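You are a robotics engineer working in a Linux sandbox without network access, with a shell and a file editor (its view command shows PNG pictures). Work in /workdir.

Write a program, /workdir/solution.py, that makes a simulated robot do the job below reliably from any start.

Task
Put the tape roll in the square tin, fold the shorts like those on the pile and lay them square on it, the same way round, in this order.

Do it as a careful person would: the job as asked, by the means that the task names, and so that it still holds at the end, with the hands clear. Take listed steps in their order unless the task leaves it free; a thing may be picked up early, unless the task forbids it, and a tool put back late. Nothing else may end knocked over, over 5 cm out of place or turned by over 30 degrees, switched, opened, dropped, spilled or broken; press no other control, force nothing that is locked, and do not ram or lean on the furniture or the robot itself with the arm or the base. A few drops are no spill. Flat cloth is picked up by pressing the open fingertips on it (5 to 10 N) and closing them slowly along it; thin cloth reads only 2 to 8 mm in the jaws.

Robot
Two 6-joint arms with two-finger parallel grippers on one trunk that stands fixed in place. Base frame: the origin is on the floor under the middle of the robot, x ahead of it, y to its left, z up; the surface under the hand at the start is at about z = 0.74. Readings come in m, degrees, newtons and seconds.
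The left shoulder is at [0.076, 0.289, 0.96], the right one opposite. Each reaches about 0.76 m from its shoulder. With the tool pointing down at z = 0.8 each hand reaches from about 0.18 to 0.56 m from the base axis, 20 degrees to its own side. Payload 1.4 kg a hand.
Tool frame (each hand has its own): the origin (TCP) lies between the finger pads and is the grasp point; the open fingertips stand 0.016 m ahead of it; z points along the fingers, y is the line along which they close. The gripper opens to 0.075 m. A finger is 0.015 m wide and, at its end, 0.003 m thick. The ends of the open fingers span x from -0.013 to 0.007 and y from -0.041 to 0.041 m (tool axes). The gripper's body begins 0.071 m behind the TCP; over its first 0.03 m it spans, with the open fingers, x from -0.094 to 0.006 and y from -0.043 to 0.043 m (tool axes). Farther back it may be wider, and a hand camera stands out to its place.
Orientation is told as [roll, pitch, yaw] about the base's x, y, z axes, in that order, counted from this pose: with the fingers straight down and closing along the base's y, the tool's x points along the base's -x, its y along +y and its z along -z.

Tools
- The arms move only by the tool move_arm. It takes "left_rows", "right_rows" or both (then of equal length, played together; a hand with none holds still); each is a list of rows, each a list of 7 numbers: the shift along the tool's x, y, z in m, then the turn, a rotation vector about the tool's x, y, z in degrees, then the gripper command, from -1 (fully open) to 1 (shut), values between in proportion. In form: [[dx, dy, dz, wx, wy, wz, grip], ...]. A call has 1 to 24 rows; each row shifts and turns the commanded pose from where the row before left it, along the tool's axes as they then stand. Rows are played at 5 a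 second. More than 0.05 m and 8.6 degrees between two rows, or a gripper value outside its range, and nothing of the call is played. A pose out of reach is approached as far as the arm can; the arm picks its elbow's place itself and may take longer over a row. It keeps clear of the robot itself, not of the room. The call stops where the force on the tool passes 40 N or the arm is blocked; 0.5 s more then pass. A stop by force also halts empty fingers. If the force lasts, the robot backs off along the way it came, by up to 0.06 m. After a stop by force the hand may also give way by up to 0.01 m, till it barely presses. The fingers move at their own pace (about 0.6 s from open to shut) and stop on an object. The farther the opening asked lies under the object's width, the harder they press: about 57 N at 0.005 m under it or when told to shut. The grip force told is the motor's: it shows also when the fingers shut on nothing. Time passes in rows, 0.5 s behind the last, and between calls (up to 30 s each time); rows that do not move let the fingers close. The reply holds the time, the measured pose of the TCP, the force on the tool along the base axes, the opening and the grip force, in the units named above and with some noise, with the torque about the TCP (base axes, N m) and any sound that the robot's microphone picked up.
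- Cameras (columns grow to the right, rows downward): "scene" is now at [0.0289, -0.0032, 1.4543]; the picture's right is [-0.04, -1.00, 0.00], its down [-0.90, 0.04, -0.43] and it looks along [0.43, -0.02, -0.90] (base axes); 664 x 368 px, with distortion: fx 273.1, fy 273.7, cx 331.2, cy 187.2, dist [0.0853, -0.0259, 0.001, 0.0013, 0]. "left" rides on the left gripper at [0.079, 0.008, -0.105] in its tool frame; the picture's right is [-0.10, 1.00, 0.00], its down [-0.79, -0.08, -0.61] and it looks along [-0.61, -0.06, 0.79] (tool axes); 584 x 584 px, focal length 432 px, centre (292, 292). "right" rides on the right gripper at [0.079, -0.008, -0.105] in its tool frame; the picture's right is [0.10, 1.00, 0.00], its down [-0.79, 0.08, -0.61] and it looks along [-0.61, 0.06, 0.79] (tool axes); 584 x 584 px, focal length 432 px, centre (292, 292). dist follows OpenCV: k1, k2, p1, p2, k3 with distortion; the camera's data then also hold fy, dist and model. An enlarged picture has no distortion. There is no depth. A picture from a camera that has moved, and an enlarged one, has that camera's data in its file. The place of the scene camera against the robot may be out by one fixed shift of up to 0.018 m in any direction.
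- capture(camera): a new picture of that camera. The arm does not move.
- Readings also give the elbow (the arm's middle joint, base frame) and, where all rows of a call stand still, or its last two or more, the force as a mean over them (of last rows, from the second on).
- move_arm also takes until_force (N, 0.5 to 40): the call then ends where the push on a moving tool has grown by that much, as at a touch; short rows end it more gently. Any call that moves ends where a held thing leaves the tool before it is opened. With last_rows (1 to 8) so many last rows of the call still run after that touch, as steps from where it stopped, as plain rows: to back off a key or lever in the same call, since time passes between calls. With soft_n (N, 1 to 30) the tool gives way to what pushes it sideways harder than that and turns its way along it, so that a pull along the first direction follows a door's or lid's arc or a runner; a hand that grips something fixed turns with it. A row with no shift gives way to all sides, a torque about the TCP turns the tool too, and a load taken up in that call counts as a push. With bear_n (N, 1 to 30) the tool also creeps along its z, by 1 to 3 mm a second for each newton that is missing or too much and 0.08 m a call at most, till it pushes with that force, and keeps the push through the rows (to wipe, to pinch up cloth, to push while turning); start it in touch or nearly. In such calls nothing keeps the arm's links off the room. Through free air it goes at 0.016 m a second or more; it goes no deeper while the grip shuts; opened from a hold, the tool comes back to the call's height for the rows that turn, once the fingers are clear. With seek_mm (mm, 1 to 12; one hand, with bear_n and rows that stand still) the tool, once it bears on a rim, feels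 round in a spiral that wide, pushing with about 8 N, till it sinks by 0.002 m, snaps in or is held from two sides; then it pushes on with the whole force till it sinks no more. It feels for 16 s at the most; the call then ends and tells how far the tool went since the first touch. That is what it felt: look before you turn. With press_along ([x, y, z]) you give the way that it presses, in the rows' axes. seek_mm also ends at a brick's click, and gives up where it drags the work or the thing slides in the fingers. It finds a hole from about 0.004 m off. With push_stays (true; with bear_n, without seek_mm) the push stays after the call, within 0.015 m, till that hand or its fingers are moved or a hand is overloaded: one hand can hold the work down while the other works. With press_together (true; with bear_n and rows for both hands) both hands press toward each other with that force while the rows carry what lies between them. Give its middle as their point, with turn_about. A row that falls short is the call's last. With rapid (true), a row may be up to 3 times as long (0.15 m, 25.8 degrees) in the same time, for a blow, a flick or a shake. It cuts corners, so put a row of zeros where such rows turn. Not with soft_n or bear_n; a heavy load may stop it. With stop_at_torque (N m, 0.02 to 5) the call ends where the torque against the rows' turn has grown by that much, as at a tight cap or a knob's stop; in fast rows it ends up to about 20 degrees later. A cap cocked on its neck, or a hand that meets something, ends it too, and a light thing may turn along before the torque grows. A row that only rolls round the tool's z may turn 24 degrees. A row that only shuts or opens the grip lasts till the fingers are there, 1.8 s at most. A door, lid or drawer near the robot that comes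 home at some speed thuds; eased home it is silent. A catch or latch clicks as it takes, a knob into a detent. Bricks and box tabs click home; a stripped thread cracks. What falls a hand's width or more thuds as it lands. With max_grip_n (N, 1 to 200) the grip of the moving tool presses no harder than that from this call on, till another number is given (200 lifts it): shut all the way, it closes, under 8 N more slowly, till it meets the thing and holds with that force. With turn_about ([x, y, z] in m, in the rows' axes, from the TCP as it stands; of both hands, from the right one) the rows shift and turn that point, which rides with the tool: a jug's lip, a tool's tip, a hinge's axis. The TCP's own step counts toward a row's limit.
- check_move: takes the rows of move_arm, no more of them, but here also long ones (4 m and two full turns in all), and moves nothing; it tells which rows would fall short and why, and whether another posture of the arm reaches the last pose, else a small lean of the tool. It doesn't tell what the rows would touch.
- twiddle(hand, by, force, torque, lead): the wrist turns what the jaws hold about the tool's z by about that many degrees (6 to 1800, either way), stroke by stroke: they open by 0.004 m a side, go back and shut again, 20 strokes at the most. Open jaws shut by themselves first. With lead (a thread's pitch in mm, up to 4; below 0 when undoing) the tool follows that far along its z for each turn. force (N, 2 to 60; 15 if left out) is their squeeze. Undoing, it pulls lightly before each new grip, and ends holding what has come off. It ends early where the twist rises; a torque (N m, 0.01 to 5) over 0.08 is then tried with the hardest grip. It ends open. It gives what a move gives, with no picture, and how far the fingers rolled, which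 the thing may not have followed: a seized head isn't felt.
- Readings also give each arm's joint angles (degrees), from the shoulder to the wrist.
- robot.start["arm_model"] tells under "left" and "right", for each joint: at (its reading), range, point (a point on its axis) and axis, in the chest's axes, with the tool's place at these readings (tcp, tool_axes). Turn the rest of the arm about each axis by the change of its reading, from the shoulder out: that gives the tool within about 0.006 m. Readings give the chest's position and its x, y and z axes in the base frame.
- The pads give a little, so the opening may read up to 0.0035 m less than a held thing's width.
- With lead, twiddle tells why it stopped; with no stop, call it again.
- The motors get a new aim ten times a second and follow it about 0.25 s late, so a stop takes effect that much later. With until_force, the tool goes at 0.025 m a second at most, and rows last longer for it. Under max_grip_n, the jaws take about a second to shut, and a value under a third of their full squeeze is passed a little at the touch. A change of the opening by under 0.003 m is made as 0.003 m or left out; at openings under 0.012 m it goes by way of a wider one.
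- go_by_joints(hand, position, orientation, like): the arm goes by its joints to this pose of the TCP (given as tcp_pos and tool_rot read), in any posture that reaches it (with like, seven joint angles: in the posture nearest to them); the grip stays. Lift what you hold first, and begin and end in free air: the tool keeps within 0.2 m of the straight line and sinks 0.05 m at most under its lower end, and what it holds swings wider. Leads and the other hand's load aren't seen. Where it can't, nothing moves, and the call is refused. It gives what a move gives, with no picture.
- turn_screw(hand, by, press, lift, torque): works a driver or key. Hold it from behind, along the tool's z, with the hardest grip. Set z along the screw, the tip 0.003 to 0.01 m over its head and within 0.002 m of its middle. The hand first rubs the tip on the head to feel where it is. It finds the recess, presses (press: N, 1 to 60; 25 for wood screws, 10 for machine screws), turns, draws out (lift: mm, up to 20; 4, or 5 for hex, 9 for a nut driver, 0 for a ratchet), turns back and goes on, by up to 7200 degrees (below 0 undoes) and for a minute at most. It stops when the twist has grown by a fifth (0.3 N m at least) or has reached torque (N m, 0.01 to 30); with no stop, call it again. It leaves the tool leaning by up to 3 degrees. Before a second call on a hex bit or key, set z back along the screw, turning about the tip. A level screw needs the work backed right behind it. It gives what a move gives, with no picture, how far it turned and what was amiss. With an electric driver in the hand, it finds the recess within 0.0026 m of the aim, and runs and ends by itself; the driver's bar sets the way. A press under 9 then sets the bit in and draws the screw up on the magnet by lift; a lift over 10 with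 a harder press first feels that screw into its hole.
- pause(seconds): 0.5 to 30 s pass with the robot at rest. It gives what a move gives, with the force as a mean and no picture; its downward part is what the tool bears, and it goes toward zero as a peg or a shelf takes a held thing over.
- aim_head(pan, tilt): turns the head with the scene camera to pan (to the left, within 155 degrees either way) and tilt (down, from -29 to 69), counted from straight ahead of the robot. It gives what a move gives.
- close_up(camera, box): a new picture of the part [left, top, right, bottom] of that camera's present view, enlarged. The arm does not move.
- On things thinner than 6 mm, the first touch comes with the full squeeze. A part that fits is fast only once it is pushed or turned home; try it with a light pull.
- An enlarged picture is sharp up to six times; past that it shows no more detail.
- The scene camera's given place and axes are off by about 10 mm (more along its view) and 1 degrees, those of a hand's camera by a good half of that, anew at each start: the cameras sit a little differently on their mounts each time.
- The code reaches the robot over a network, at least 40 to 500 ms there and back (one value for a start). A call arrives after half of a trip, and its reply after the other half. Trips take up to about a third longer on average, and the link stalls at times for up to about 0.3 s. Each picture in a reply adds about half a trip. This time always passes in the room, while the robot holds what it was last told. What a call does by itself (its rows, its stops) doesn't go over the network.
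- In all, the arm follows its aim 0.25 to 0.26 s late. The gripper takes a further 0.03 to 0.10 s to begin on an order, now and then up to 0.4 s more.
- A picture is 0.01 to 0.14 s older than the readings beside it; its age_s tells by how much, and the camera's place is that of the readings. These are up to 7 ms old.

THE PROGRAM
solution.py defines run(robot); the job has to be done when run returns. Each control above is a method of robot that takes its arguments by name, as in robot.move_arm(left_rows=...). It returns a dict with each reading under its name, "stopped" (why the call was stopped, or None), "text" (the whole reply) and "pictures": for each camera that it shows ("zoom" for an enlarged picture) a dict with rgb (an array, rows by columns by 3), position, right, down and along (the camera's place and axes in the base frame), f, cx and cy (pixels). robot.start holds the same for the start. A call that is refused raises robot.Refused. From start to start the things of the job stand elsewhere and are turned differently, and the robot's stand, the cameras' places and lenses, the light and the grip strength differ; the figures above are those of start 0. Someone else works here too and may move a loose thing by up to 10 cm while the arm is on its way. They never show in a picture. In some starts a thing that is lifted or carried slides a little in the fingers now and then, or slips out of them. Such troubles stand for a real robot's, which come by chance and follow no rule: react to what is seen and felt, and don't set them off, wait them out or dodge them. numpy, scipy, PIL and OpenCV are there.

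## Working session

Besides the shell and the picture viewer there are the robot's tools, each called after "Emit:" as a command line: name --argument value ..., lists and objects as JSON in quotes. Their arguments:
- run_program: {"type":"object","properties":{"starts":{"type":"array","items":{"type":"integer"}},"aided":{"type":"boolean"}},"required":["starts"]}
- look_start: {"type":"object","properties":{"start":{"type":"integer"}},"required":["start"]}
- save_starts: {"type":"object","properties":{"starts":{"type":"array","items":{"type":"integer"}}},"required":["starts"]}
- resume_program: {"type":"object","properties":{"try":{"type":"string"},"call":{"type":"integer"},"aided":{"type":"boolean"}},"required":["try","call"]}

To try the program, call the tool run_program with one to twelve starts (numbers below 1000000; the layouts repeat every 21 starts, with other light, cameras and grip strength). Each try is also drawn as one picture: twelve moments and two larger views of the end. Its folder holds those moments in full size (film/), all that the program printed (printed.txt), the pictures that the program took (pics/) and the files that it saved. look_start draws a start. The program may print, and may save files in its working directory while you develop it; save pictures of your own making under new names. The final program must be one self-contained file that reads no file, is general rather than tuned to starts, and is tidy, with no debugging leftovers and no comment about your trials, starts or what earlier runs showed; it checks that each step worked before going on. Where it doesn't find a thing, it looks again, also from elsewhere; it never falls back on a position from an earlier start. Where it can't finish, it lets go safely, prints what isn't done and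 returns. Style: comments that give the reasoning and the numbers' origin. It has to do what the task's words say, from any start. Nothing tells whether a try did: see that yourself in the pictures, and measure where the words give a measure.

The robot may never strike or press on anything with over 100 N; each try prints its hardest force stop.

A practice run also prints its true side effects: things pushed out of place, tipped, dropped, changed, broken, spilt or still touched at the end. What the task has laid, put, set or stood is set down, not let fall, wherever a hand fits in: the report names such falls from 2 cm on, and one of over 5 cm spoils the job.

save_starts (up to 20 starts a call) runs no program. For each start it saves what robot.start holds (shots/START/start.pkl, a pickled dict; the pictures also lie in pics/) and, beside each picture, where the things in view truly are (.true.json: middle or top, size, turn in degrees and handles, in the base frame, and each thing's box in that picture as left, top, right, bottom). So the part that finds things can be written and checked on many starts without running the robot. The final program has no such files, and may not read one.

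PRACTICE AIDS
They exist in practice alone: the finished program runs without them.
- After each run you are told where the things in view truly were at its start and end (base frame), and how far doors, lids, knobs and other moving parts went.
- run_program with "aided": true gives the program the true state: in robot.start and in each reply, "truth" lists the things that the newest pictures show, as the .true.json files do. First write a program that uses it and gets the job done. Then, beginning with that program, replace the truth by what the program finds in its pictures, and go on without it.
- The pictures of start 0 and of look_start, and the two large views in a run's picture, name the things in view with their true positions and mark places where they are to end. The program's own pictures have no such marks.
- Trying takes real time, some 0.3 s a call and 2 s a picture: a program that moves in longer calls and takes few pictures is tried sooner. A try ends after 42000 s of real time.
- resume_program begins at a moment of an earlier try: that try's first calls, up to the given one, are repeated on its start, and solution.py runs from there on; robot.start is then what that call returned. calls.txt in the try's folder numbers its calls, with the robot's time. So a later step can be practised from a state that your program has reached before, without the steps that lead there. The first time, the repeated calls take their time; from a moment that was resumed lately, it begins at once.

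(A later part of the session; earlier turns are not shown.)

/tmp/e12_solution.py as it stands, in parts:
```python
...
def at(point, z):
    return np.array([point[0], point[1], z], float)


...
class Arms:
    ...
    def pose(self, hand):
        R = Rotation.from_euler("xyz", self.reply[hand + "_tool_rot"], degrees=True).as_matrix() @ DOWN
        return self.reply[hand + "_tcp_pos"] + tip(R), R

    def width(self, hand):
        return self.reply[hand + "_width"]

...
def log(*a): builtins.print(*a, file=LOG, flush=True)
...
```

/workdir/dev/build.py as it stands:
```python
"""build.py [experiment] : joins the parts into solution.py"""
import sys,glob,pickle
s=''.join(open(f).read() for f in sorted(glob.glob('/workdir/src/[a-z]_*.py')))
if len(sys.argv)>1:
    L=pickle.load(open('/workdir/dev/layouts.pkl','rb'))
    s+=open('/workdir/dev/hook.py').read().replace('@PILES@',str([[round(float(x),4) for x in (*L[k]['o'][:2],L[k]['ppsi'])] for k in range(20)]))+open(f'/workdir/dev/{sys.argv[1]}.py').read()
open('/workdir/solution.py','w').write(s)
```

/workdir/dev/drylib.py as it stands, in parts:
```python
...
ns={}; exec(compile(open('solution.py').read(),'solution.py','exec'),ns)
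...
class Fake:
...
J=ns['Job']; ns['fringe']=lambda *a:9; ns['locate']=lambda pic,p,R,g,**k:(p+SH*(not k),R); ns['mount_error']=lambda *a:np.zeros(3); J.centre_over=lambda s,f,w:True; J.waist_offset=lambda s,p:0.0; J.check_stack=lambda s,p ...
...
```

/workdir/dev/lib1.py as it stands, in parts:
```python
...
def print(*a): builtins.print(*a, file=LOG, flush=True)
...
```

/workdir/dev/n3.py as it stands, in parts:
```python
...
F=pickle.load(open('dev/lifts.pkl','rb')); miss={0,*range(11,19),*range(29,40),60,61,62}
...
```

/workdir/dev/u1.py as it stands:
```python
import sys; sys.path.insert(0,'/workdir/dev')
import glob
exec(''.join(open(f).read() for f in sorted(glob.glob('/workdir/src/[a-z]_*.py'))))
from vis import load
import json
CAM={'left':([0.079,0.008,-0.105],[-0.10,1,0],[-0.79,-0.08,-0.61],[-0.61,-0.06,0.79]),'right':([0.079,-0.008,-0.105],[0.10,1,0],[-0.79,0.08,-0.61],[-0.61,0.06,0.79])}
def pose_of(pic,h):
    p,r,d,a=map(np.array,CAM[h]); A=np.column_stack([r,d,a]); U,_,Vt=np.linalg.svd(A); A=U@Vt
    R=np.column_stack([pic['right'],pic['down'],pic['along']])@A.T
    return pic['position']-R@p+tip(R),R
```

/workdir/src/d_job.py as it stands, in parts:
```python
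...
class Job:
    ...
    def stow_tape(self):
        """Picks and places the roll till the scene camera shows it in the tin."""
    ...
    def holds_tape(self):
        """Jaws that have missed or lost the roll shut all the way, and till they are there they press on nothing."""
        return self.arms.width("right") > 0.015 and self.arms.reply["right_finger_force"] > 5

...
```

```bash
cd /workdir && python - <<'E'
import glob,re
n=0
for f in sorted(glob.glob('runs/*/log.txt')):
    t=open(f).read()
    if '  pick ' not in t: continue
    n+=1
    head=t.split('locate')[0]
    if head.count('  pick ')>1 or 'stop' in head:
        print(f.split('/')[1], ' | '.join(l.strip()[:70] for l in head.split('\n') if re.match(r'\s+(pick|place|stop)',l)))
print(n)
E
sed -n '/^def find_tape/,/^def locate/p' src/c_vision.py | head -90
```

```text
017_start42 pick True (387,-199,741) 0.0493 | place (377,-371,752) 0.0492 45.3
017_start49 pick True (445,-110,745) 0.0486 | place (449,-113,751) 0.0483 42.8 | pick True (448,-123,745) 0.0492 | place (498,-239,748) 0.0492 73.9
021_start107 pick True (371,-112,750) 0.0484 | place (372,-114,750) 0.0484 35.4 | pick True (375,-117,748) 0.0482 | place (376,-117,748) 0.0482 62.0 | pick True (375,-118,748) 0.0479 | place (265,-305,751) 0.0479 87.0
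021_start108 pick True (302,-235,744) 0.049 | place (303,-235,744) 0.049 39.8 | pick True (304,-235,746) 0.049 | place (301,-382,750) 0.049 68.0
021_start113 pick False (397,-47,752) 0.075 | pick True (395,-45,747) 0.0488 | place (495,-243,749) 0.0488 50.2
022_start132 pick True (338,-272,747) 0.0485 | place (422,-370,821) 0.0485 40.0 | pick True (339,-274,746) 0.0485 | place (424,-369,820) 0.0485 74.5 | pick True (323,-322,746) 0.0492 | place (434,-391,750) 0.0492 105.9
029_start160 pick True (361,-111,747) 0.0499 | stop 27.3 stopped in row 4 (right hand): the held thing left the tool; | place (357,-112,789) 0.0 28.1 | pick True (366,-116,746) 0.0492 | place (375,-374,751) 0.0492 54.9
037_start259 pick False (441,-107,743) 0.0 | pick True (518,-101,741) 0.0491 | place (499,-246,747) 0.0491 53.0
136
def find_tape(pic, **region):
    """The middle of the red ring, 0.05 across and 0.019 high, or None."""
    view = TopView(pic, TABLE + 0.01, **region)
    rings = cv2.findContours(red(view.rgb), cv2.RETR_EXTERNAL, cv2.CHAIN_APPROX_NONE)[0]
    found = []
    for ring in rings:
        m = cv2.moments(cv2.convexHull(ring))
        area = m["m00"] * CELL ** 2  # 0.002 from above, more with its side in view
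        if 0.0012 < area < 0.0045 and cv2.minEnclosingCircle(ring)[1] * CELL < 0.045:
            found.append((abs(area - 0.0025), view.place([m["m10"] / m["m00"], m["m01"] / m["m00"]])))
    return min(found, key=lambda f: f[0])[1] if found else None


def find_tin(pic, least, **region):
    """The middle and heading of the tin, or None.

    Its colour is much like the table's, so it is found by its rim: four edges
    in a square of 0.108, 0.03 up, round a plain floor. Four clear edges score 1.
    """
    view = TopView(pic, TABLE + 0.03, **region)
    usable = cv2.erode(view.seen & ~(blue(view.rgb) | red(view.rgb)), square(7))
    gy, gx = np.gradient(np.log(channels(view.rgb)[0] + 15) / 0.05)
    X, Y = np.meshgrid(*[np.arange(-40, 41) * CELL] * 2)

    def mean(contrast, where):
        return cv2.filter2D(np.float32(np.tanh(np.maximum(contrast, 0)) * usable), -1,
                            np.float32(where / where.sum()), borderType=cv2.BORDER_CONSTANT).clip(0)

    clutter = mean(np.hypot(gx, gy), np.hypot(X, Y) < 0.03)
    best = None
    for heading in range(-45, 45, 5):
        sides = [mean(abs(c * gx + s * gy) - abs(c * gy - s * gx),
                      (abs(c * X + s * Y - 0.054) < 0.0026) & (abs(c * Y - s * X) < 0.046))
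                 for c, s, _ in (axes(heading + a)[0] for a in (0, 90, 180, 270))]
        _, score, _, cell = cv2.minMaxLoc(np.mean(np.sqrt(sides), axis=0) ** 2 - 0.5 * clutter)
        if score > least:
            least, best = score, (view.place(cell), heading)
    return best


class Cloth:
    """A patch of cloth in a scene picture, taken as an upright slab between two heights."""

    def __init__(self, view, contour, levels):
        self.view, self.levels = view, levels
        self.outline = view.place(contour[:, 0])
        self.area = cv2.contourArea(contour) * CELL ** 2
        self.mask = mask = cv2.drawContours(np.zeros_like(view.seen), [contour], 0, 1, -1)
        outside, inside = (cv2.distanceTransform(m, cv2.DIST_L2, cv2.DIST_MASK_PRECISE) for m in (1 - mask, mask))
        self.field = cv2.GaussianBlur(outside - inside, (0, 0), 1.0) * CELL

    def distance(self, points):
        """How far the points lie outside the outline; below 0 inside."""
        cells = self.view.cell(points)[:, ::-1]
        within = np.clip(cells, 0, np.array(self.field.shape) - 1)
        return map_coordinates(self.field, within.T, order=1) + norm(cells - within) * CELL


def cloths(pic, low, high):
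    """The garments that a scene picture shows whole, for edges this far above the table."""
    views = [TopView(pic, TABLE + z) for z in (low, high)]
    mask = cv2.morphologyEx(blue(views[0].rgb) & blue(views[1].rgb), cv2.MORPH_OPEN, square(3))
    found = [Cloth(views[0], c, (TABLE + low, TABLE + high))
             for c in cv2.findContours(mask, cv2.RETR_EXTERNAL, cv2.CHAIN_APPROX_NONE)[0]
             if cv2.contourArea(c) * CELL ** 2 > 0.04]  # folded shorts cover 0.07 square metres
    return [c for c in found if views[0].seen[cv2.dilate(c.mask, square(5)) > 0].all()]


def edge(outline, out, start, end):
    """A point on the outline's side that faces `out`, between two fractions of its breadth, and its normal."""
    along = outline @ np.cross(Z, out)
    cuts = along.min() + np.ptp(along) * np.linspace(start, end, 16)
    strips = (outline[(along >= a) & (along <= b)] for a, b in zip(cuts, cuts[1:]))
    points = np.array([strip[np.argmax(strip @ out)] for strip in strips if len(strip)])
    dx, dy, x, y = cv2.fitLine(np.float32(points[:, :2] * 1000), cv2.DIST_HUBER, 0, 0.01, 0.001)[:, 0]
    normal = np.array([dy, -dx, 0], float)
    return np.array([x, y, 0]) / 1000, normal * np.sign(normal @ out)


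class Frame:
    """Level axes that lie with a garment: u toward the waistband, v to the left."""

    def __init__(self, cloth, origin, heading):
        self.cloth, self.origin, self.heading = cloth, origin, heading
        self.u, self.v = axes(heading)

    def point(self, u, v, z=TABLE):
        return at(self.origin + u * self.u + v * self.v, z)

    def coordinates(self, points):
```

```bash
cd /workdir && cat > dev/e18.py <<'E'
def run(robot):
    class P:
        n=0
        def __getattr__(s,n): return getattr(robot,n)
        def pause(s,**k):
            s.n+=1
            return robot.start if s.n==1 else robot.pause(**k)
    job=Job(P()); p,R=job.arms.pose("right"); job.rest={"right":(at(p,0.742),R)}
    s,k=job.search,job.pick_tape
    def search(*a,**kw):
        job.search=s; return np.array([.3,-.216,.75]),(np.array([.279,-.384,.77]),-5),[]
    def pick(*a):
        job.pick_tape=k; return True
    def place(tin):
        job.place_tape=pl; print("holds",job.holds_tape(),job.arms.width("right"))
    pl=job.place_tape
    job.search,job.pick_tape,job.place_tape=search,pick,place
    job.stow_tape()
E
python dev/build.py e18
```

```text
(no output)
```

Emit:
resume_program --try "068_start293" --call 17

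```text
start 293: the program ran to its end; ended at 59 s after 23 calls; force stops 0; side effects: none; picture: runs/075_start293/film.png
truly, at the start (base frame, m): tape roll middle [0.303, -0.216, 0.749], turned -4.0 degrees; tin top [0.279, -0.384, 0.744], turned -95.0 degrees; blue work shorts middle [0.449, 0.164, 0.743], its own corners (two of the hem, then the upper outer ends) [[0.238, 0.5, 0.747], [0.185, -0.132, 0.746], [0.673, -0.054, 0.747], [0.705, 0.338, 0.751]], the middle of its top edge [0.69, 0.144, 0.742], 100% lying open; square tin middle [0.279, -0.384, 0.755], turned -95.0 degrees; folded work shorts middle [0.55, -0.309, 0.764], turned -92.0 degrees; folded work shorts middle [0.542, -0.321, 0.748], turned -94.0 degrees
truly, at the end (base frame, m): tape roll middle [0.285, -0.383, 0.753], turned -68.0 degrees; tin top [0.279, -0.384, 0.744], turned -95.0 degrees; blue work shorts middle [0.449, 0.164, 0.743], its own corners (two of the hem, then the upper outer ends) [[0.238, 0.5, 0.747], [0.185, -0.132, 0.746], [0.673, -0.054, 0.747], [0.705, 0.338, 0.751]], the middle of its top edge [0.69, 0.144, 0.742], 100% lying open; square tin middle [0.279, -0.384, 0.755], turned -95.0 degrees
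holds False 0.0281
```

```bash
cd /workdir && python dev/build.py; cat dev/e17.py; for d in runs/067*; do echo $d; grep -v locate $d/log.txt | cut -c1-150 | tail -8; done; for d in runs/06[1-6]*; do echo -n "$d "; grep "^end" $d/log.txt | cut -c1-150; done
```

```text
V = 4
def run(robot):
    J = Job.__new__(Job); J.robot = Spy(robot); J.arms = A = Arms(J.robot); G.job = J; G.robot = robot
    K = int(np.argmin([norm(A.pose("left")[0][:2] - np.array(q[:2]) - [0.015, -0.028]) + abs(heading_of(A.pose("left")[0] - A.pose("right")[0]) - 90 - q[2]) * 0.003 for q in PILES]))
    x, y, a = PILES[K]; pile = Frame(None, np.array([x, y, 0]), a)
    G.scene = robot.capture(camera="scene")["pictures"]["scene"]
    if V == 3: A.shift(SIDE, 0.018 * pile.u, step=0.006, cloth=True)
    A.grip(SIDE, 0.025); robot.capture(camera="right")
    low = dict(A.aim)
    if V == 1: ways = [(0.01, 0), (0.02, 0), (0.03, 0), (0.045, 0)], [(0.06, 0.02), (0.07, 0.07)]
    if V in (0, 3, 4): ways = [(0.01, 0.01), (0.024, 0.024)], [(0.04, 0.04), (0.07, 0.07)]
    if V == 2: ways = [(0.01, 0), (0.02, -0.005), (0.03, -0.01), (0.045, -0.017)], [(0.06, -0.02), (0.07, 0.02), (0.07, 0.07)]
    for w in ways:
        A.play({h: [(p + z * Z - s * R[:, 2], R, o) for s, z in w] for h, (p, R, o) in low.items()}, cloth=True); robot.capture(camera="right")
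    if V == 4:
        A.play({h: [(p + a * pile.u + z * Z, R, 0) for a, z in ((0.01, 0.06), (0.03, 0.05), (0.03, 0.02), (0.03, 0), (0.02, -0.003), (0.01, -0.003), (0, -0.003), (-0.01, -0.003), (-0.02, -0.003), (-0.025, 0.01), (-0.025, 0.04), (-0.03, 0.08))] for h, (p, R, o) in low.items() if h == "right"}, cloth=True)
    A.park(); report("end", pile)
    print(V, K, open("log.txt").read().split("end")[-1])
runs/067_start250
    re (-2,-2,-1)
at r (52,-237,36)
    re (4,-1,-1)
at l (34,-28,25)
    re (-3,-2,-2)
at r (24,-228,22)
end HL(17.0,-30.0,3.3) HR(20.8,-30.4,3.8) WR(26.1,-21.1,3.4) WL(24.0,-19.5,5.8) N(26.8,-1.4,4.2) top 0.81 0.32 w (749,750)
corners [[1.0, 0.6], [-2.2, -24.6], [20.8, -30.4], [26.8, -1.4], [11.5, -13.2]]
runs/067_start259
    re (-1,-2,-1)
at r (53,-238,33)
    re (-0,4,-1)
at l (30,-28,23)
    re (-1,-4,1)
at r (25,-237,24)
end HL(14.8,-30.9,2.0) HR(18.6,-30.7,4.5) WR(27.9,-18.3,3.5) WL(25.7,-17.6,5.1) N(27.0,1.1,4.7) top 0.804 0.33 w (745,750)
corners [[27.0, 1.1], [1.7, 1.6], [-1.6, -26.8], [18.6, -30.7], [11.7, -12.7]]
runs/067_start260
    re (2,-2,-1)
at r (53,-236,32)
    re (-4,3,-0)
at l (30,-22,28)
    re (1,-3,-0)
at r (26,-233,23)
end HL(16.0,-31.1,3.2) HR(19.0,-30.0,4.4) WR(27.7,-18.8,3.7) WL(25.8,-18.1,5.4) N(27.2,0.5,4.7) top 0.81 0.32 w (749,749)
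corners [[1.2, 0.7], [-0.9, -26.9], [19.0, -30.0], [27.2, 0.5], [11.6, -12.8]]
runs/067_start271
    re (-0,-4,-1)
at r (55,-242,33)
    re (3,-2,-0)
at l (27,-23,24)
    re (0,-3,-2)
at r (25,-227,24)
end HL(18.3,-29.5,3.4) HR(21.4,-27.8,3.6) WR(26.6,-19.4,3.6) WL(24.4,-19.3,5.3) N(26.8,-0.3,5.1) top 0.817 0.31 w (750,750)
corners [[-0.0, 0.6], [-0.7, -25.4], [21.4, -27.8], [26.8, -0.3], [11.5, -12.5]]
runs/067_start280
  withdraw 39
  sight l(-10,-4,-4)(1,1,-2)
  sight l(-22,13,2)(2,1,-2)
  pinch l w=5.2 d=(1,2,2) r=[0 0 0]
folded HL(0.3,-30.3,1.9) HR(0.4,-31.8,0.2) WR(47.7,-19.3,0.6) WL(47.2,-17.8,1.5) N(47.5,0.0,1.4) top 0.77 0.51 w (750,750)
  withdraw 83 the shorts' middle is out of reach
  withdraw 86 the shorts' middle is out of reach
  withdraw 91 the shorts' middle is out of reach
runs/067_start281
  sight l(-10,-1,-5)(1,1,-5)
  sight l(-10,-6,2)(1,0,-5)
    stop 62.2 stopped in row 14 (left hand): the held thing left the tool; the commanded pose is now the measured one [0.6, 0.9, 1.3] [1.1, 0.0, 0.2]
  pinch l w=2.5 d=(3,2,3) r=[ 0 -1  0]
folded HL(0.2,-30.1,1.9) HR(0.3,-31.8,0.2) WR(47.7,-19.5,0.5) WL(47.0,-17.5,1.6) N(47.4,0.2,1.2) top 0.769 0.52 w (744,747)
  withdraw 85 the shorts' middle is out of reach
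  withdraw 89 the shorts' middle is out of reach
  withdraw 93 the shorts' middle is out of reach
runs/061_start280 end HL(16.6,-29.7,3.4) HR(19.8,-28.3,4.6) WR(26.7,-18.4,3.5) WL(24.8,-18.2,5.0) N(26.9,0.9,4.9) top 0.822 0.31 w (750,750)
runs/062_start280 end HL(16.6,-29.7,3.4) HR(19.8,-28.3,4.6) WR(26.7,-18.4,3.5) WL(24.8,-18.2,5.0) N(26.9,0.9,4.9) top 0.822 0.31 w (750,750)
end HL(16.6,-29.7,3.4) HR(19.8,-28.3,4.6) WR(26.7,-18.4,3.5) WL(24.8,-18.2,5.0) N(26.9,0.9,4.9) top 0.821 0.31 w (750,750)
runs/063_start280 end HL(16.6,-29.7,3.4) HR(19.8,-28.3,4.6) WR(26.7,-18.4,3.5) WL(24.8,-18.2,5.0) N(26.9,0.9,4.9) top 0.821 0.31 w (750,750)
runs/064_start280 end HL(16.6,-29.7,3.4) HR(19.8,-28.3,4.6) WR(26.7,-18.4,3.5) WL(24.8,-18.2,5.0) N(26.9,0.9,4.9) top 0.822 0.31 w (750,750)
runs/065_start280 end HL(16.6,-29.7,3.4) HR(19.9,-28.3,4.5) WR(26.7,-18.4,3.5) WL(24.8,-18.2,5.0) N(26.9,0.9,4.9) top 0.829 0.31 w (750,750)
runs/066_start280 end HL(16.6,-29.7,3.4) HR(19.6,-28.4,4.7) WR(26.6,-18.5,3.5) WL(24.5,-18.4,5.0) N(26.9,0.7,5.1) top 0.812 0.32 w (750,750)
```

```bash
cd /workdir && cat dev/drylib.py | head -70; cat dev/dry9.py
```

```text
"""dry run of solution.py with a perfect robot and faked hand vision"""
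import sys, json, pickle, glob, numpy as np, cv2
ns={}; exec(compile(open('solution.py').read(),'solution.py','exec'),ns)
from scipy.spatial.transform import Rotation as Rot
def balls(h,p,R):
    g=ns; q,_=g['joints'](h,p+g['tip'](R),R); out,ac=g['axes'](q[0]); up,fo,li=(g['rot'](ac,-r)@out for r in (90-q[1],103.76-q[1]-q[2],90-q[1]-q[2]-q[3]))
    S=g['base'](h)+0.02*out; E=S+0.264*up; W=E+0.2522*fo; V=W+0.074*li; t=np.linspace(0,1,8)[:,None]; T=lambda x,z:p+R@[x,0,z]
    return [(n,a+t*(b-a),r) for n,a,b,r in (('up',S,E,.045),('fore',E,W,.035),('wr',W,V,.04),('j6',V,T(-.044,-.11),.035),('body',T(-.075,-.085),T(-.01,-.085),.025),('cam',T(0,-.1),T(.079,-.105),.015))]
def gap(A,B): return min((round(float(np.linalg.norm(a[:,None]-b,axis=2).min()-r-s),3),n,m) for n,a,r in balls('left',*A) for m,b,s in balls('right',*B))
class Fake:
    class Refused(Exception): pass
    def __init__(s,k):
        s.start=pickle.load(open(f'shots/{k}/start.pkl','rb')); s.start['truth']=json.load(open(f'shots/{k}/pics/000_scene.true.json'))['things']
        s.start['pictures']['scene']=pickle.load(open(f'runs/013_start{k}/data.pkl','rb'))['park','scene']['pic'] if k>7 else pickle.load(open(f'runs/003_start{k+21}/views.pkl','rb'))['scene']['pictures']['scene']
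        s.r=dict(s.start); s.t=0; s.n=0; s.bad=[]; s.gaps={}
        s.P={h:(np.array(s.r[h+'_tcp_pos']),Rot.from_euler('xyz',s.r[h+'_tool_rot'],degrees=True).as_matrix()@ns['DOWN']) for h in ('left','right')}
    def move_arm(s,left_rows=None,right_rows=None,rapid=False,**kw):
        k=3 if rapid else 1; s.r=dict(s.r); s.n+=1; tr={h:[s.P[h]]*24 for h in s.P}
        for h,rows in (('left',left_rows),('right',right_rows)):
            if not rows: continue
            assert len(rows)<=24; p,R=s.P[h]
            for i,r in enumerate(rows):
                assert np.linalg.norm(r[:3])<=0.05*k and np.linalg.norm(r[3:6])<=8.6*k and -1<=r[6]<=1,r
                p=p+R@r[:3]; R=R@Rot.from_rotvec(r[3:6],degrees=True).as_matrix()
                tr[h][i]=(p,R); q,L=ns['joints'](h,p+ns['tip'](R),R)
                if L>0.514 or (abs(q[3:])>[88,88,118]).any():
                    import traceback; s.bad.append((h[0],[f.name for f in traceback.extract_stack() if f.name not in ('g','play','move_arm','run','<module>')][-3:],round(L,3),q[3:].round()))
            s.P[h]=(p,R); s.r[h+'_tcp_pos']=list(p); s.r[h+'_tool_rot']=list(Rot.from_matrix(R@ns['DOWN']).as_euler('xyz',degrees=True)); n=len(rows)
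            if kw.get('max_grip_n'): s.tape=kw['max_grip_n']<100
            s.r[h+'_width']=max(0.049 if s.__dict__.get('tape') else 0.014,(1-rows[-1][6])*0.0375)
        import traceback; w='/'.join([f.name for f in traceback.extract_stack() if f.name not in ('g','play','move_arm','run','<module>')][:2])
        s.gaps[w]=min([s.gaps.get(w,(1,))]+[gap(tr['left'][i],tr['right'][i])+(i,n) for i in range(n)])
        s.t+=0.2*n+0.8; s.r['time']=s.t
        return s.r
    def __getattr__(s,n): return lambda **kw: s.r
J=ns['Job']; ns['fringe']=lambda *a:9; ns['locate']=lambda pic,p,R,g,**k:(p+SH*(not k),R); ns['mount_error']=lambda *a:np.zeros(3); J.centre_over=lambda s,f,w:True; J.waist_offset=lambda s,p:0.0; J.check_stack=lambda s,p:s.arms.park()
ft=ns['find_tape']; pt=J.place_tape; pi=J.pinch
def place(s,tin): pt(s,tin); ns['find_tape']=lambda pic,**k: tin[0]
def pinch(s,poses,*a,**k):
    r=pi(s,poses,*a,**k); pic=F.r['pictures']['scene']
    if not F.__dict__.get('half'):
        F.half=True; f=ns['fit_pattern'](max(ns['cloths'](pic,0.003,0.007),key=lambda c:c.area))[0]; pic['rgb']=pic['rgb'].copy()
        cv2.fillPoly(pic['rgb'],[ns['project'](pic,[f.point(a,b) for a,b in ((0.05,0.005),(0.05,0.4),(-0.55,0.4),(-0.55,0.005))]).astype(np.int32)],(150,145,125))
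    return r
J.place_tape=place; J.pinch=pinch
if 0:
    SH=np.array(eval(sys.argv[1])); ns['find_tape']=ft; F=Fake(int(k)); ns['run'](F); print(k,'t',round(F.t),'calls',F.n,len(F.bad),{str(b[:2]):b[2:] for b in F.bad} or '',{k:v for k,v in F.gaps.items() if v[0]<0.045} or '')
"""swing summary for each layout"""
exec(open('dev/drylib.py').read())
sd=J.swing_down; tu=J.take_up
def take(s): s.T=tu(s); return s.T
J.take_up=take
def swing(s,sw):
    ma=F.move_arm; pile,ends=s.T; R=ends['left'][1]; t=R.T@pile.v
    def m(**k):
        if k.get('rapid'): print('rows',len(k['left_rows']),end=' ')
        return ma(**k)
    print('far %.3f'%((sw[-1]['left'][0]+SH-ends['left'][0])@pile.u),'stroke %.3f'%((sw[-1]['left'][0]-sw[2]['left'][0])@pile.u),'twist',[round(np.degrees(np.arcsin(w['left'][1]@t@pile.u))) for w in sw],end=' ')
    F.move_arm=m; sd(s,sw); F.move_arm=ma
J.swing_down=swing
for k in sys.argv[2:] or range(20):
    print(k,end=' '); SH=np.array(eval(sys.argv[1])); ns['find_tape']=ft; F=Fake(int(k)); ns['run'](F); print({str(b[:2]):b[2:] for b in F.bad} or '',{k:v for k,v in F.gaps.items() if v[0]<0.045} or '')
```

```bash
cd /workdir && cat > dev/dry11.py <<'E'
exec(open('dev/drylib.py').read())
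fl=J.fold_line
def f(s,halved,pile):
    r=fl(s,halved,pile); sh=s.shorts
    print('shorts',np.round(sh.origin[:2],2),round(sh.heading),'pile',np.round(pile.origin[:2],2),round(pile.heading),*[f"{h[0]} yaw {np.degrees(np.arcsin(abs(R[:,1]@sh.v))):.0f} lean {np.degrees(np.arccos(-R[2,2])):.0f} L {ns['joints'](h,p,R)[1]:.3f}" for h,(p,R) in r[0].items()])
    return r
J.fold_line=f
for k in range(20):
    print(k,end=' '); SH=np.zeros(3); ns['find_tape']=ft; F=Fake(k); F.r['right_finger_force']=30; ns['run'](F)
E
sed -i "s/s.r=dict(s.start); s.t=0/s.r=dict(s.start,right_finger_force=30); s.t=0/" dev/drylib.py; python dev/dry11.py
```

```text
0 shorts [0.77 0.16] -3 pile [ 0.54 -0.19] 2 l yaw 0 lean 34 L 0.420 r yaw 0 lean 26 L 0.423
1 shorts [0.76 0.24] -2 pile [ 0.51 -0.07] 0 l yaw 0 lean 26 L 0.405 r yaw 0 lean 26 L 0.447
2 shorts [0.73 0.17] -12 pile [ 0.42 -0.12] 0 l yaw 0 lean 36 L 0.396 r yaw 0 lean 26 L 0.375
3 shorts [0.66 0.15] -4 pile [ 0.44 -0.18] 3 l yaw 0 lean 38 L 0.315 r yaw 0 lean 26 L 0.319
4 shorts [0.75 0.25] -3 pile [ 0.56 -0.05] -11 l yaw 0 lean 26 L 0.395 r yaw 0 lean 26 L 0.441
5 shorts [0.69 0.26] -2 pile [ 0.5  -0.05] -14 l yaw 0 lean 26 L 0.339 r yaw 0 lean 26 L 0.403
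6 shorts [0.77 0.17] 2 pile [ 0.52 -0.22] 15 l yaw 0 lean 38 L 0.416 r yaw 0 lean 26 L 0.445
7 shorts [0.76 0.36] 10 pile [ 0.59 -0.02] 11 l yaw 0 lean 28 L 0.403 r yaw 35 lean 39 L 0.468
8 shorts [0.7  0.38] 14 pile [0.58 0.03] 13 l yaw 0 lean 27 L 0.348 r yaw 20 lean 38 L 0.466
9 shorts [0.66 0.15] -2 pile [ 0.35 -0.22] 12 l yaw 0 lean 38 L 0.309 r yaw 0 lean 26 L 0.323
10 shorts [0.73 0.25] -3 pile [ 0.45 -0.11] 6 l yaw 0 lean 38 L 0.374 r yaw 0 lean 26 L 0.427
11 shorts [0.73 0.31] 1 pile [ 0.47 -0.06] 12 l yaw 0 lean 38 L 0.382 r yaw 0 lean 26 L 0.471
12 shorts [0.78 0.26] 5 pile [ 0.65 -0.05] -15 l yaw 0 lean 26 L 0.424 r yaw 10 lean 34 L 0.467
13 shorts [0.66 0.22] 4 pile [ 0.43 -0.18] 20 l yaw 0 lean 38 L 0.300 r yaw 0 lean 26 L 0.371
14 shorts [0.74 0.24] 1 pile [ 0.47 -0.13] 11 l yaw 0 lean 38 L 0.385 r yaw 0 lean 26 L 0.442
15 shorts [0.75 0.06] -13 pile [ 0.42 -0.25] 4 l yaw 0 lean 38 L 0.424 r yaw 0 lean 26 L 0.341
16 shorts [0.67 0.14] -4 pile [ 0.42 -0.15] -2 l yaw 0 lean 36 L 0.327 r yaw 0 lean 26 L 0.324
17 shorts [0.7  0.17] -9 pile [ 0.44 -0.14] 1 l yaw 0 lean 37 L 0.366 r yaw 0 lean 26 L 0.356
18 shorts [0.7  0.18] -2 pile [ 0.48 -0.16] 7 l yaw 0 lean 38 L 0.345 r yaw 0 lean 26 L 0.369
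19 shorts [0.77 0.34] 5 pile [0.64 0.03] 3 l yaw 0 lean 26 L 0.414 r yaw 20 lean 38 L 0.467
```

```bash
cd /workdir && python dev/build.py; awk 'length>120' solution.py; cp -r src old/src_076; cp solution.py old/solution_076.py
```

```text
(no output)
```

Emit:
run_program --starts '[296,297,298,299,300,301,302,303,304,305,306,307]'

```text
start 296: the program ran to its end; ended at 150 s after 85 calls; force stops 0; side effects: none; picture: runs/076_start296/film.png
truly, at the start (base frame, m): tape roll middle [0.365, -0.108, 0.749], turned -81.0 degrees; tin top [0.263, -0.305, 0.744], turned -103.0 degrees; blue work shorts middle [0.507, 0.214, 0.743], its own corners (two of the hem, then the upper outer ends) [[0.345, 0.576, 0.747], [0.205, -0.043, 0.746], [0.699, -0.033, 0.747], [0.785, 0.351, 0.751]], the middle of its top edge [0.743, 0.161, 0.742], 100% lying open; square tin middle [0.263, -0.305, 0.755], turned -103.0 degrees; folded work shorts middle [0.55, -0.284, 0.764], turned -90.0 degrees; folded work shorts middle [0.546, -0.289, 0.748], turned -93.0 degrees
truly, at the end (base frame, m): tape roll middle [0.255, -0.306, 0.753], turned -129.0 degrees; tin top [0.263, -0.305, 0.744], turned -103.0 degrees; blue work shorts middle [0.534, -0.27, 0.781], its own corners (two of the hem, then the upper outer ends) [[0.601, -0.442, 0.771], [0.618, -0.446, 0.788], [0.696, -0.309, 0.774], [0.673, -0.32, 0.789]], the middle of its top edge [0.669, -0.129, 0.794], 32% lying open; front end shield middle [0.24, -0.864, 0.754], turned -103.0 degrees; square tin middle [0.263, -0.305, 0.755], turned -103.0 degrees; blue fan middle [0.375, -0.856, 0.748], turned -103.0 degrees; wound fan stator middle [0.215, -0.975, 0.763], turned -103.0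 degrees

start 297: the program ran to its end; ended at 134 s after 87 calls; force stops 0; side effects: none; picture: runs/076_start297/film.png
truly, at the start (base frame, m): tape roll middle [0.3, -0.24, 0.749], turned 80.0 degrees; tin top [0.298, -0.38, 0.744], turned -93.0 degrees; blue work shorts middle [0.451, 0.173, 0.743], its own corners (two of the hem, then the upper outer ends) [[0.231, 0.503, 0.747], [0.197, -0.131, 0.746], [0.682, -0.038, 0.747], [0.703, 0.354, 0.751]], the middle of its top edge [0.693, 0.16, 0.742], 100% lying open; square tin middle [0.298, -0.38, 0.755], turned -93.0 degrees; folded work shorts middle [0.597, -0.317, 0.764], turned -87.0 degrees; folded work shorts middle [0.592, -0.326, 0.748], turned -89.0 degrees
truly, at the end (base frame, m): tape roll middle [0.296, -0.386, 0.753], turned 89.0 degrees; tin top [0.298, -0.379, 0.744], turned -93.0 degrees; blue work shorts middle [0.575, -0.302, 0.781], its own corners (two of the hem, then the upper outer ends) [[0.649, -0.47, 0.774], [0.676, -0.459, 0.776], [0.733, -0.354, 0.775], [0.715, -0.352, 0.789]], the middle of its top edge [0.712, -0.164, 0.79], 31% lying open; square tin middle [0.298, -0.379, 0.755], turned -93.0 degrees

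start 298: the program ran to its end; ended at 153 s after 93 calls; force stops 0; side effects: none; picture: runs/076_start298/film.png
truly, at the start (base frame, m): tape roll middle [0.391, -0.119, 0.749], turned 75.0 degrees; tin top [0.367, -0.285, 0.744], turned -93.0 degrees; blue work shorts middle [0.524, 0.266, 0.743], its own corners (two of the hem, then the upper outer ends) [[0.306, 0.597, 0.747], [0.267, -0.036, 0.746], [0.753, 0.053, 0.747], [0.777, 0.446, 0.751]], the middle of its top edge [0.766, 0.251, 0.742], 100% lying open; square tin middle [0.367, -0.285, 0.755], turned -93.0 degrees; folded work shorts middle [0.665, -0.221, 0.764], turned -102.0 degrees; folded work shorts middle [0.658, -0.224, 0.748], turned -104.0 degrees
truly, at the end (base frame, m): tape roll middle [0.365, -0.296, 0.753], turned 84.0 degrees; tin top [0.367, -0.285, 0.744], turned -93.0 degrees; blue work shorts middle [0.654, -0.194, 0.781], its own corners (two of the hem, then the upper outer ends) [[0.684, -0.377, 0.774], [0.695, -0.377, 0.783], [0.803, -0.278, 0.776], [0.781, -0.271, 0.792]], the middle of its top edge [0.822, -0.089, 0.791], 32% lying open

start 299: the program ran to its end; ended at 144 s after 86 calls; force stops 0; side effects: none; picture: runs/076_start299/film.png
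truly, at the start (base frame, m): tape roll middle [0.34, -0.171, 0.749], turned -3.0 degrees; tin top [0.303, -0.283, 0.744], turned -93.0 degrees; blue work shorts middle [0.451, 0.271, 0.743], its own corners (two of the hem, then the upper outer ends) [[0.228, 0.599, 0.747], [0.199, -0.035, 0.746], [0.683, 0.062, 0.747], [0.701, 0.455, 0.751]], the middle of its top edge [0.693, 0.26, 0.742], 100% lying open; square tin middle [0.303, -0.283, 0.755], turned -93.0 degrees; folded work shorts middle [0.58, -0.226, 0.764], turned -104.0 degrees; folded work shorts middle [0.576, -0.228, 0.748], turned -107.0 degrees
truly, at the end (base frame, m): tape roll middle [0.298, -0.286, 0.753], turned -33.0 degrees; tin top [0.303, -0.283, 0.744], turned -93.0 degrees; blue work shorts middle [0.57, -0.195, 0.781], its own corners (two of the hem, then the upper outer ends) [[0.585, -0.374, 0.774], [0.613, -0.382, 0.784], [0.712, -0.292, 0.776], [0.685, -0.286, 0.791]], the middle of its top edge [0.746, -0.108, 0.793], 32% lying open; front end shield middle [0.378, -0.837, 0.754], turned -93.0 degrees; square tin middle [0.303, -0.283, 0.755], turned -93.0 degrees

start 300: the program ran to its end; ended at 140 s after 92 calls; force stops 0; side effects: none; picture: runs/076_start300/film.png
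truly, at the start (base frame, m): tape roll middle [0.341, -0.273, 0.749], turned 86.0 degrees; tin top [0.435, -0.395, 0.744], turned -88.0 degrees; blue work shorts middle [0.534, 0.17, 0.743], its own corners (two of the hem, then the upper outer ends) [[0.283, 0.477, 0.747], [0.31, -0.157, 0.746], [0.784, -0.018, 0.747], [0.767, 0.375, 0.751]], the middle of its top edge [0.776, 0.18, 0.742], 100% lying open; square tin middle [0.435, -0.395, 0.755], turned -88.0 degrees; folded work shorts middle [0.683, -0.323, 0.764], turned -74.0 degrees; folded work shorts middle [0.68, -0.328, 0.748], turned -77.0 degrees
truly, at the end (base frame, m): tape roll middle [0.441, -0.395, 0.753], turned 68.0 degrees; tin top [0.435, -0.395, 0.744], turned -88.0 degrees; blue work shorts middle [0.665, -0.305, 0.783], its own corners (two of the hem, then the upper outer ends) [[0.745, -0.427, 0.773], [0.788, -0.434, 0.775], [0.844, -0.329, 0.775], [0.817, -0.337, 0.792]], the middle of its top edge [0.793, -0.151, 0.792], 31% lying open; square tin middle [0.435, -0.395, 0.755], turned -88.0 degrees

start 301: the program ran to its end; ended at 127 s after 83 calls; force stops 0; side effects: none; picture: runs/076_start301/film.png
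truly, at the start (base frame, m): tape roll middle [0.437, -0.116, 0.749], turned -74.0 degrees; blue work shorts middle [0.512, 0.333, 0.743], its own corners (two of the hem, then the upper outer ends) [[0.22, 0.602, 0.747], [0.334, -0.022, 0.746], [0.785, 0.181, 0.747], [0.713, 0.568, 0.751]], the middle of its top edge [0.749, 0.376, 0.742], 100% lying open; square tin middle [0.491, -0.24, 0.755], turned -80.0 degrees; folded work shorts middle [0.726, -0.134, 0.764], turned -79.0 degrees
truly, at the end (base frame, m): tape roll middle [0.491, -0.241, 0.753], turned -79.0 degrees; tin top [0.491, -0.24, 0.744], turned -80.0 degrees; blue work shorts middle [0.704, -0.115, 0.781], its own corners (two of the hem, then the upper outer ends) [[0.79, -0.295, 0.766], [0.812, -0.286, 0.781], [0.87, -0.123, 0.779], [0.849, -0.134, 0.791]], the middle of its top edge [0.815, 0.055, 0.792], 32% lying open

start 302: the program ran to its end; ended at 160 s after 87 calls; force stops 0; side effects: none; picture: runs/076_start302/film.png
truly, at the start (base frame, m): tape roll middle [0.397, -0.056, 0.749], turned 12.0 degrees; tin top [0.491, -0.241, 0.744], turned -76.0 degrees; blue work shorts middle [0.477, 0.333, 0.743], its own corners (two of the hem, then the upper outer ends) [[0.171, 0.584, 0.747], [0.322, -0.032, 0.746], [0.759, 0.198, 0.747], [0.665, 0.579, 0.751]], the middle of its top edge [0.712, 0.39, 0.742], 100% lying open; square tin middle [0.491, -0.241, 0.755], turned -76.0 degrees
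truly, at the end (base frame, m): tape roll middle [0.491, -0.239, 0.753], turned -28.0 degrees; tin top [0.491, -0.241, 0.744], turned -76.0 degrees; blue work shorts middle [0.731, -0.075, 0.783], its own corners (two of the hem, then the upper outer ends) [[0.821, -0.232, 0.774], [0.852, -0.213, 0.779], [0.892, -0.114, 0.776], [0.866, -0.126, 0.789]], the middle of its top edge [0.865, 0.068, 0.794], 31% lying open

start 303: the program ran to its end; ended at 157 s after 92 calls; force stops 0; side effects: none; picture: runs/076_start303/film.png
truly, at the start (base frame, m): tape roll middle [0.24, -0.218, 0.749], turned -35.0 degrees; tin top [0.25, -0.324, 0.744], turned -4.0 degrees; blue work shorts middle [0.425, 0.165, 0.743], its own corners (two of the hem, then the upper outer ends) [[0.2, 0.491, 0.747], [0.174, -0.143, 0.746], [0.658, -0.043, 0.747], [0.673, 0.349, 0.751]], the middle of its top edge [0.666, 0.155, 0.742], 100% lying open; square tin middle [0.25, -0.324, 0.755], turned -4.0 degrees; folded work shorts middle [0.508, -0.341, 0.764], turned -79.0 degrees; folded work shorts middle [0.504, -0.346, 0.748], turned -81.0 degrees
truly, at the end (base frame, m): tape roll middle [0.247, -0.329, 0.753], turned -78.0 degrees; tin top [0.25, -0.324, 0.744], turned -4.0 degrees; blue work shorts middle [0.496, -0.328, 0.781], its own corners (two of the hem, then the upper outer ends) [[0.585, -0.481, 0.774], [0.619, -0.478, 0.76], [0.656, -0.374, 0.772], [0.64, -0.347, 0.79]], the middle of its top edge [0.62, -0.178, 0.779], 33% lying open; square tin middle [0.25, -0.324, 0.755], turned -4.0 degrees

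start 304: the program ran to its end; ended at 141 s after 84 calls; force stops 0; side effects: none; picture: runs/076_start304/film.png
truly, at the start (base frame, m): tape roll middle [0.368, -0.15, 0.749], turned -148.0 degrees; tin top [0.363, -0.29, 0.744], turned -92.0 degrees; blue work shorts middle [0.509, 0.264, 0.743], its own corners (two of the hem, then the upper outer ends) [[0.284, 0.591, 0.747], [0.258, -0.043, 0.746], [0.742, 0.056, 0.747], [0.757, 0.449, 0.751]], the middle of its top edge [0.75, 0.254, 0.742], 100% lying open; square tin middle [0.363, -0.29, 0.755], turned -92.0 degrees; folded work shorts middle [0.617, -0.246, 0.764], turned -84.0 degrees; folded work shorts middle [0.612, -0.254, 0.748], turned -86.0 degrees
truly, at the end (base frame, m): tape roll middle [0.365, -0.287, 0.753], turned -129.0 degrees; tin top [0.363, -0.29, 0.744], turned -92.0 degrees; blue work shorts middle [0.597, -0.23, 0.781], its own corners (two of the hem, then the upper outer ends) [[0.687, -0.391, 0.774], [0.711, -0.382, 0.781], [0.755, -0.272, 0.775], [0.736, -0.277, 0.79]], the middle of its top edge [0.724, -0.094, 0.797], 31% lying open; square tin middle [0.363, -0.29, 0.755], turned -92.0 degrees

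start 305: the program ran to its end; ended at 140 s after 94 calls; force stops 0; side effects: none; picture: runs/076_start305/film.png
truly, at the start (base frame, m): tape roll middle [0.395, -0.055, 0.749], turned 36.0 degrees; tin top [0.382, -0.251, 0.744], turned -89.0 degrees; blue work shorts middle [0.493, 0.312, 0.743], its own corners (two of the hem, then the upper outer ends) [[0.248, 0.623, 0.747], [0.262, -0.011, 0.746], [0.739, 0.119, 0.747], [0.73, 0.511, 0.751]], the middle of its top edge [0.735, 0.317, 0.742], 100% lying open; square tin middle [0.382, -0.251, 0.755], turned -89.0 degrees; front end shield middle [0.495, -0.799, 0.754], turned -89.0 degrees; folded work shorts middle [0.623, -0.182, 0.764], turned -78.0 degrees; blue fan middle [0.624, -0.759, 0.748], turned -89.0 degrees; folded work shorts middle [0.62, -0.189, 0.748], turned -81.0 degrees
truly, at the end (base frame, m): tape roll middle [0.376, -0.258, 0.753], turned 30.0 degrees; tin top [0.382, -0.251, 0.744], turned -89.0 degrees; blue work shorts middle [0.602, -0.173, 0.781], its own corners (two of the hem, then the upper outer ends) [[0.694, -0.314, 0.773], [0.727, -0.31, 0.771], [0.77, -0.202, 0.776], [0.74, -0.204, 0.796]], the middle of its top edge [0.717, -0.02, 0.792], 31% lying open

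start 306: the program ran to its end; ended at 145 s after 91 calls; force stops 0; side effects: none; picture: runs/076_start306/film.png
truly, at the start (base frame, m): tape roll middle [0.346, -0.155, 0.749], turned 104.0 degrees; tin top [0.469, -0.322, 0.744], turned -85.0 degrees; blue work shorts middle [0.543, 0.247, 0.743], its own corners (two of the hem, then the upper outer ends) [[0.278, 0.542, 0.747], [0.334, -0.09, 0.746], [0.801, 0.07, 0.747], [0.766, 0.462, 0.751]], the middle of its top edge [0.784, 0.268, 0.742], 100% lying open; square tin middle [0.469, -0.322, 0.755], turned -85.0 degrees
truly, at the end (base frame, m): tape roll middle [0.474, -0.318, 0.753], turned 39.0 degrees; tin top [0.469, -0.322, 0.744], turned -85.0 degrees; blue work shorts middle [0.716, -0.2, 0.784], its own corners (two of the hem, then the upper outer ends) [[0.74, -0.369, 0.774], [0.766, -0.38, 0.778], [0.844, -0.309, 0.776], [0.832, -0.296, 0.796]], the middle of its top edge [0.898, -0.121, 0.784], 30% lying open

start 307: the program ran to its end; ended at 161 s after 99 calls; force stops 0; side effects: none; picture: runs/076_start307/film.png
truly, at the start (base frame, m): tape roll middle [0.353, -0.149, 0.749], turned -175.0 degrees; tin top [0.352, -0.365, 0.744], turned -85.0 degrees; blue work shorts middle [0.431, 0.203, 0.743], its own corners (two of the hem, then the upper outer ends) [[0.169, 0.501, 0.747], [0.219, -0.132, 0.746], [0.688, 0.024, 0.747], [0.656, 0.416, 0.751]], the middle of its top edge [0.672, 0.222, 0.742], 100% lying open; square tin middle [0.352, -0.365, 0.755], turned -85.0 degrees; folded work shorts middle [0.61, -0.281, 0.764], turned -69.0 degrees; folded work shorts middle [0.605, -0.285, 0.748], turned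 -72.0 degrees
truly, at the end (base frame, m): tape roll middle [0.352, -0.371, 0.753], turned 148.0 degrees; tin top [0.355, -0.367, 0.744], turned -86.0 degrees; blue work shorts middle [0.593, -0.273, 0.782], its own corners (two of the hem, then the upper outer ends) [[0.675, -0.376, 0.773], [0.738, -0.397, 0.768], [0.752, -0.271, 0.775], [0.736, -0.288, 0.792]], the middle of its top edge [0.678, -0.105, 0.792], 31% lying open; square tin middle [0.355, -0.367, 0.755], turned -86.0 degrees
```

```bash
cd /workdir && python dev/piles.py 076 -1 4 0.001
```

```text
(no output)
```

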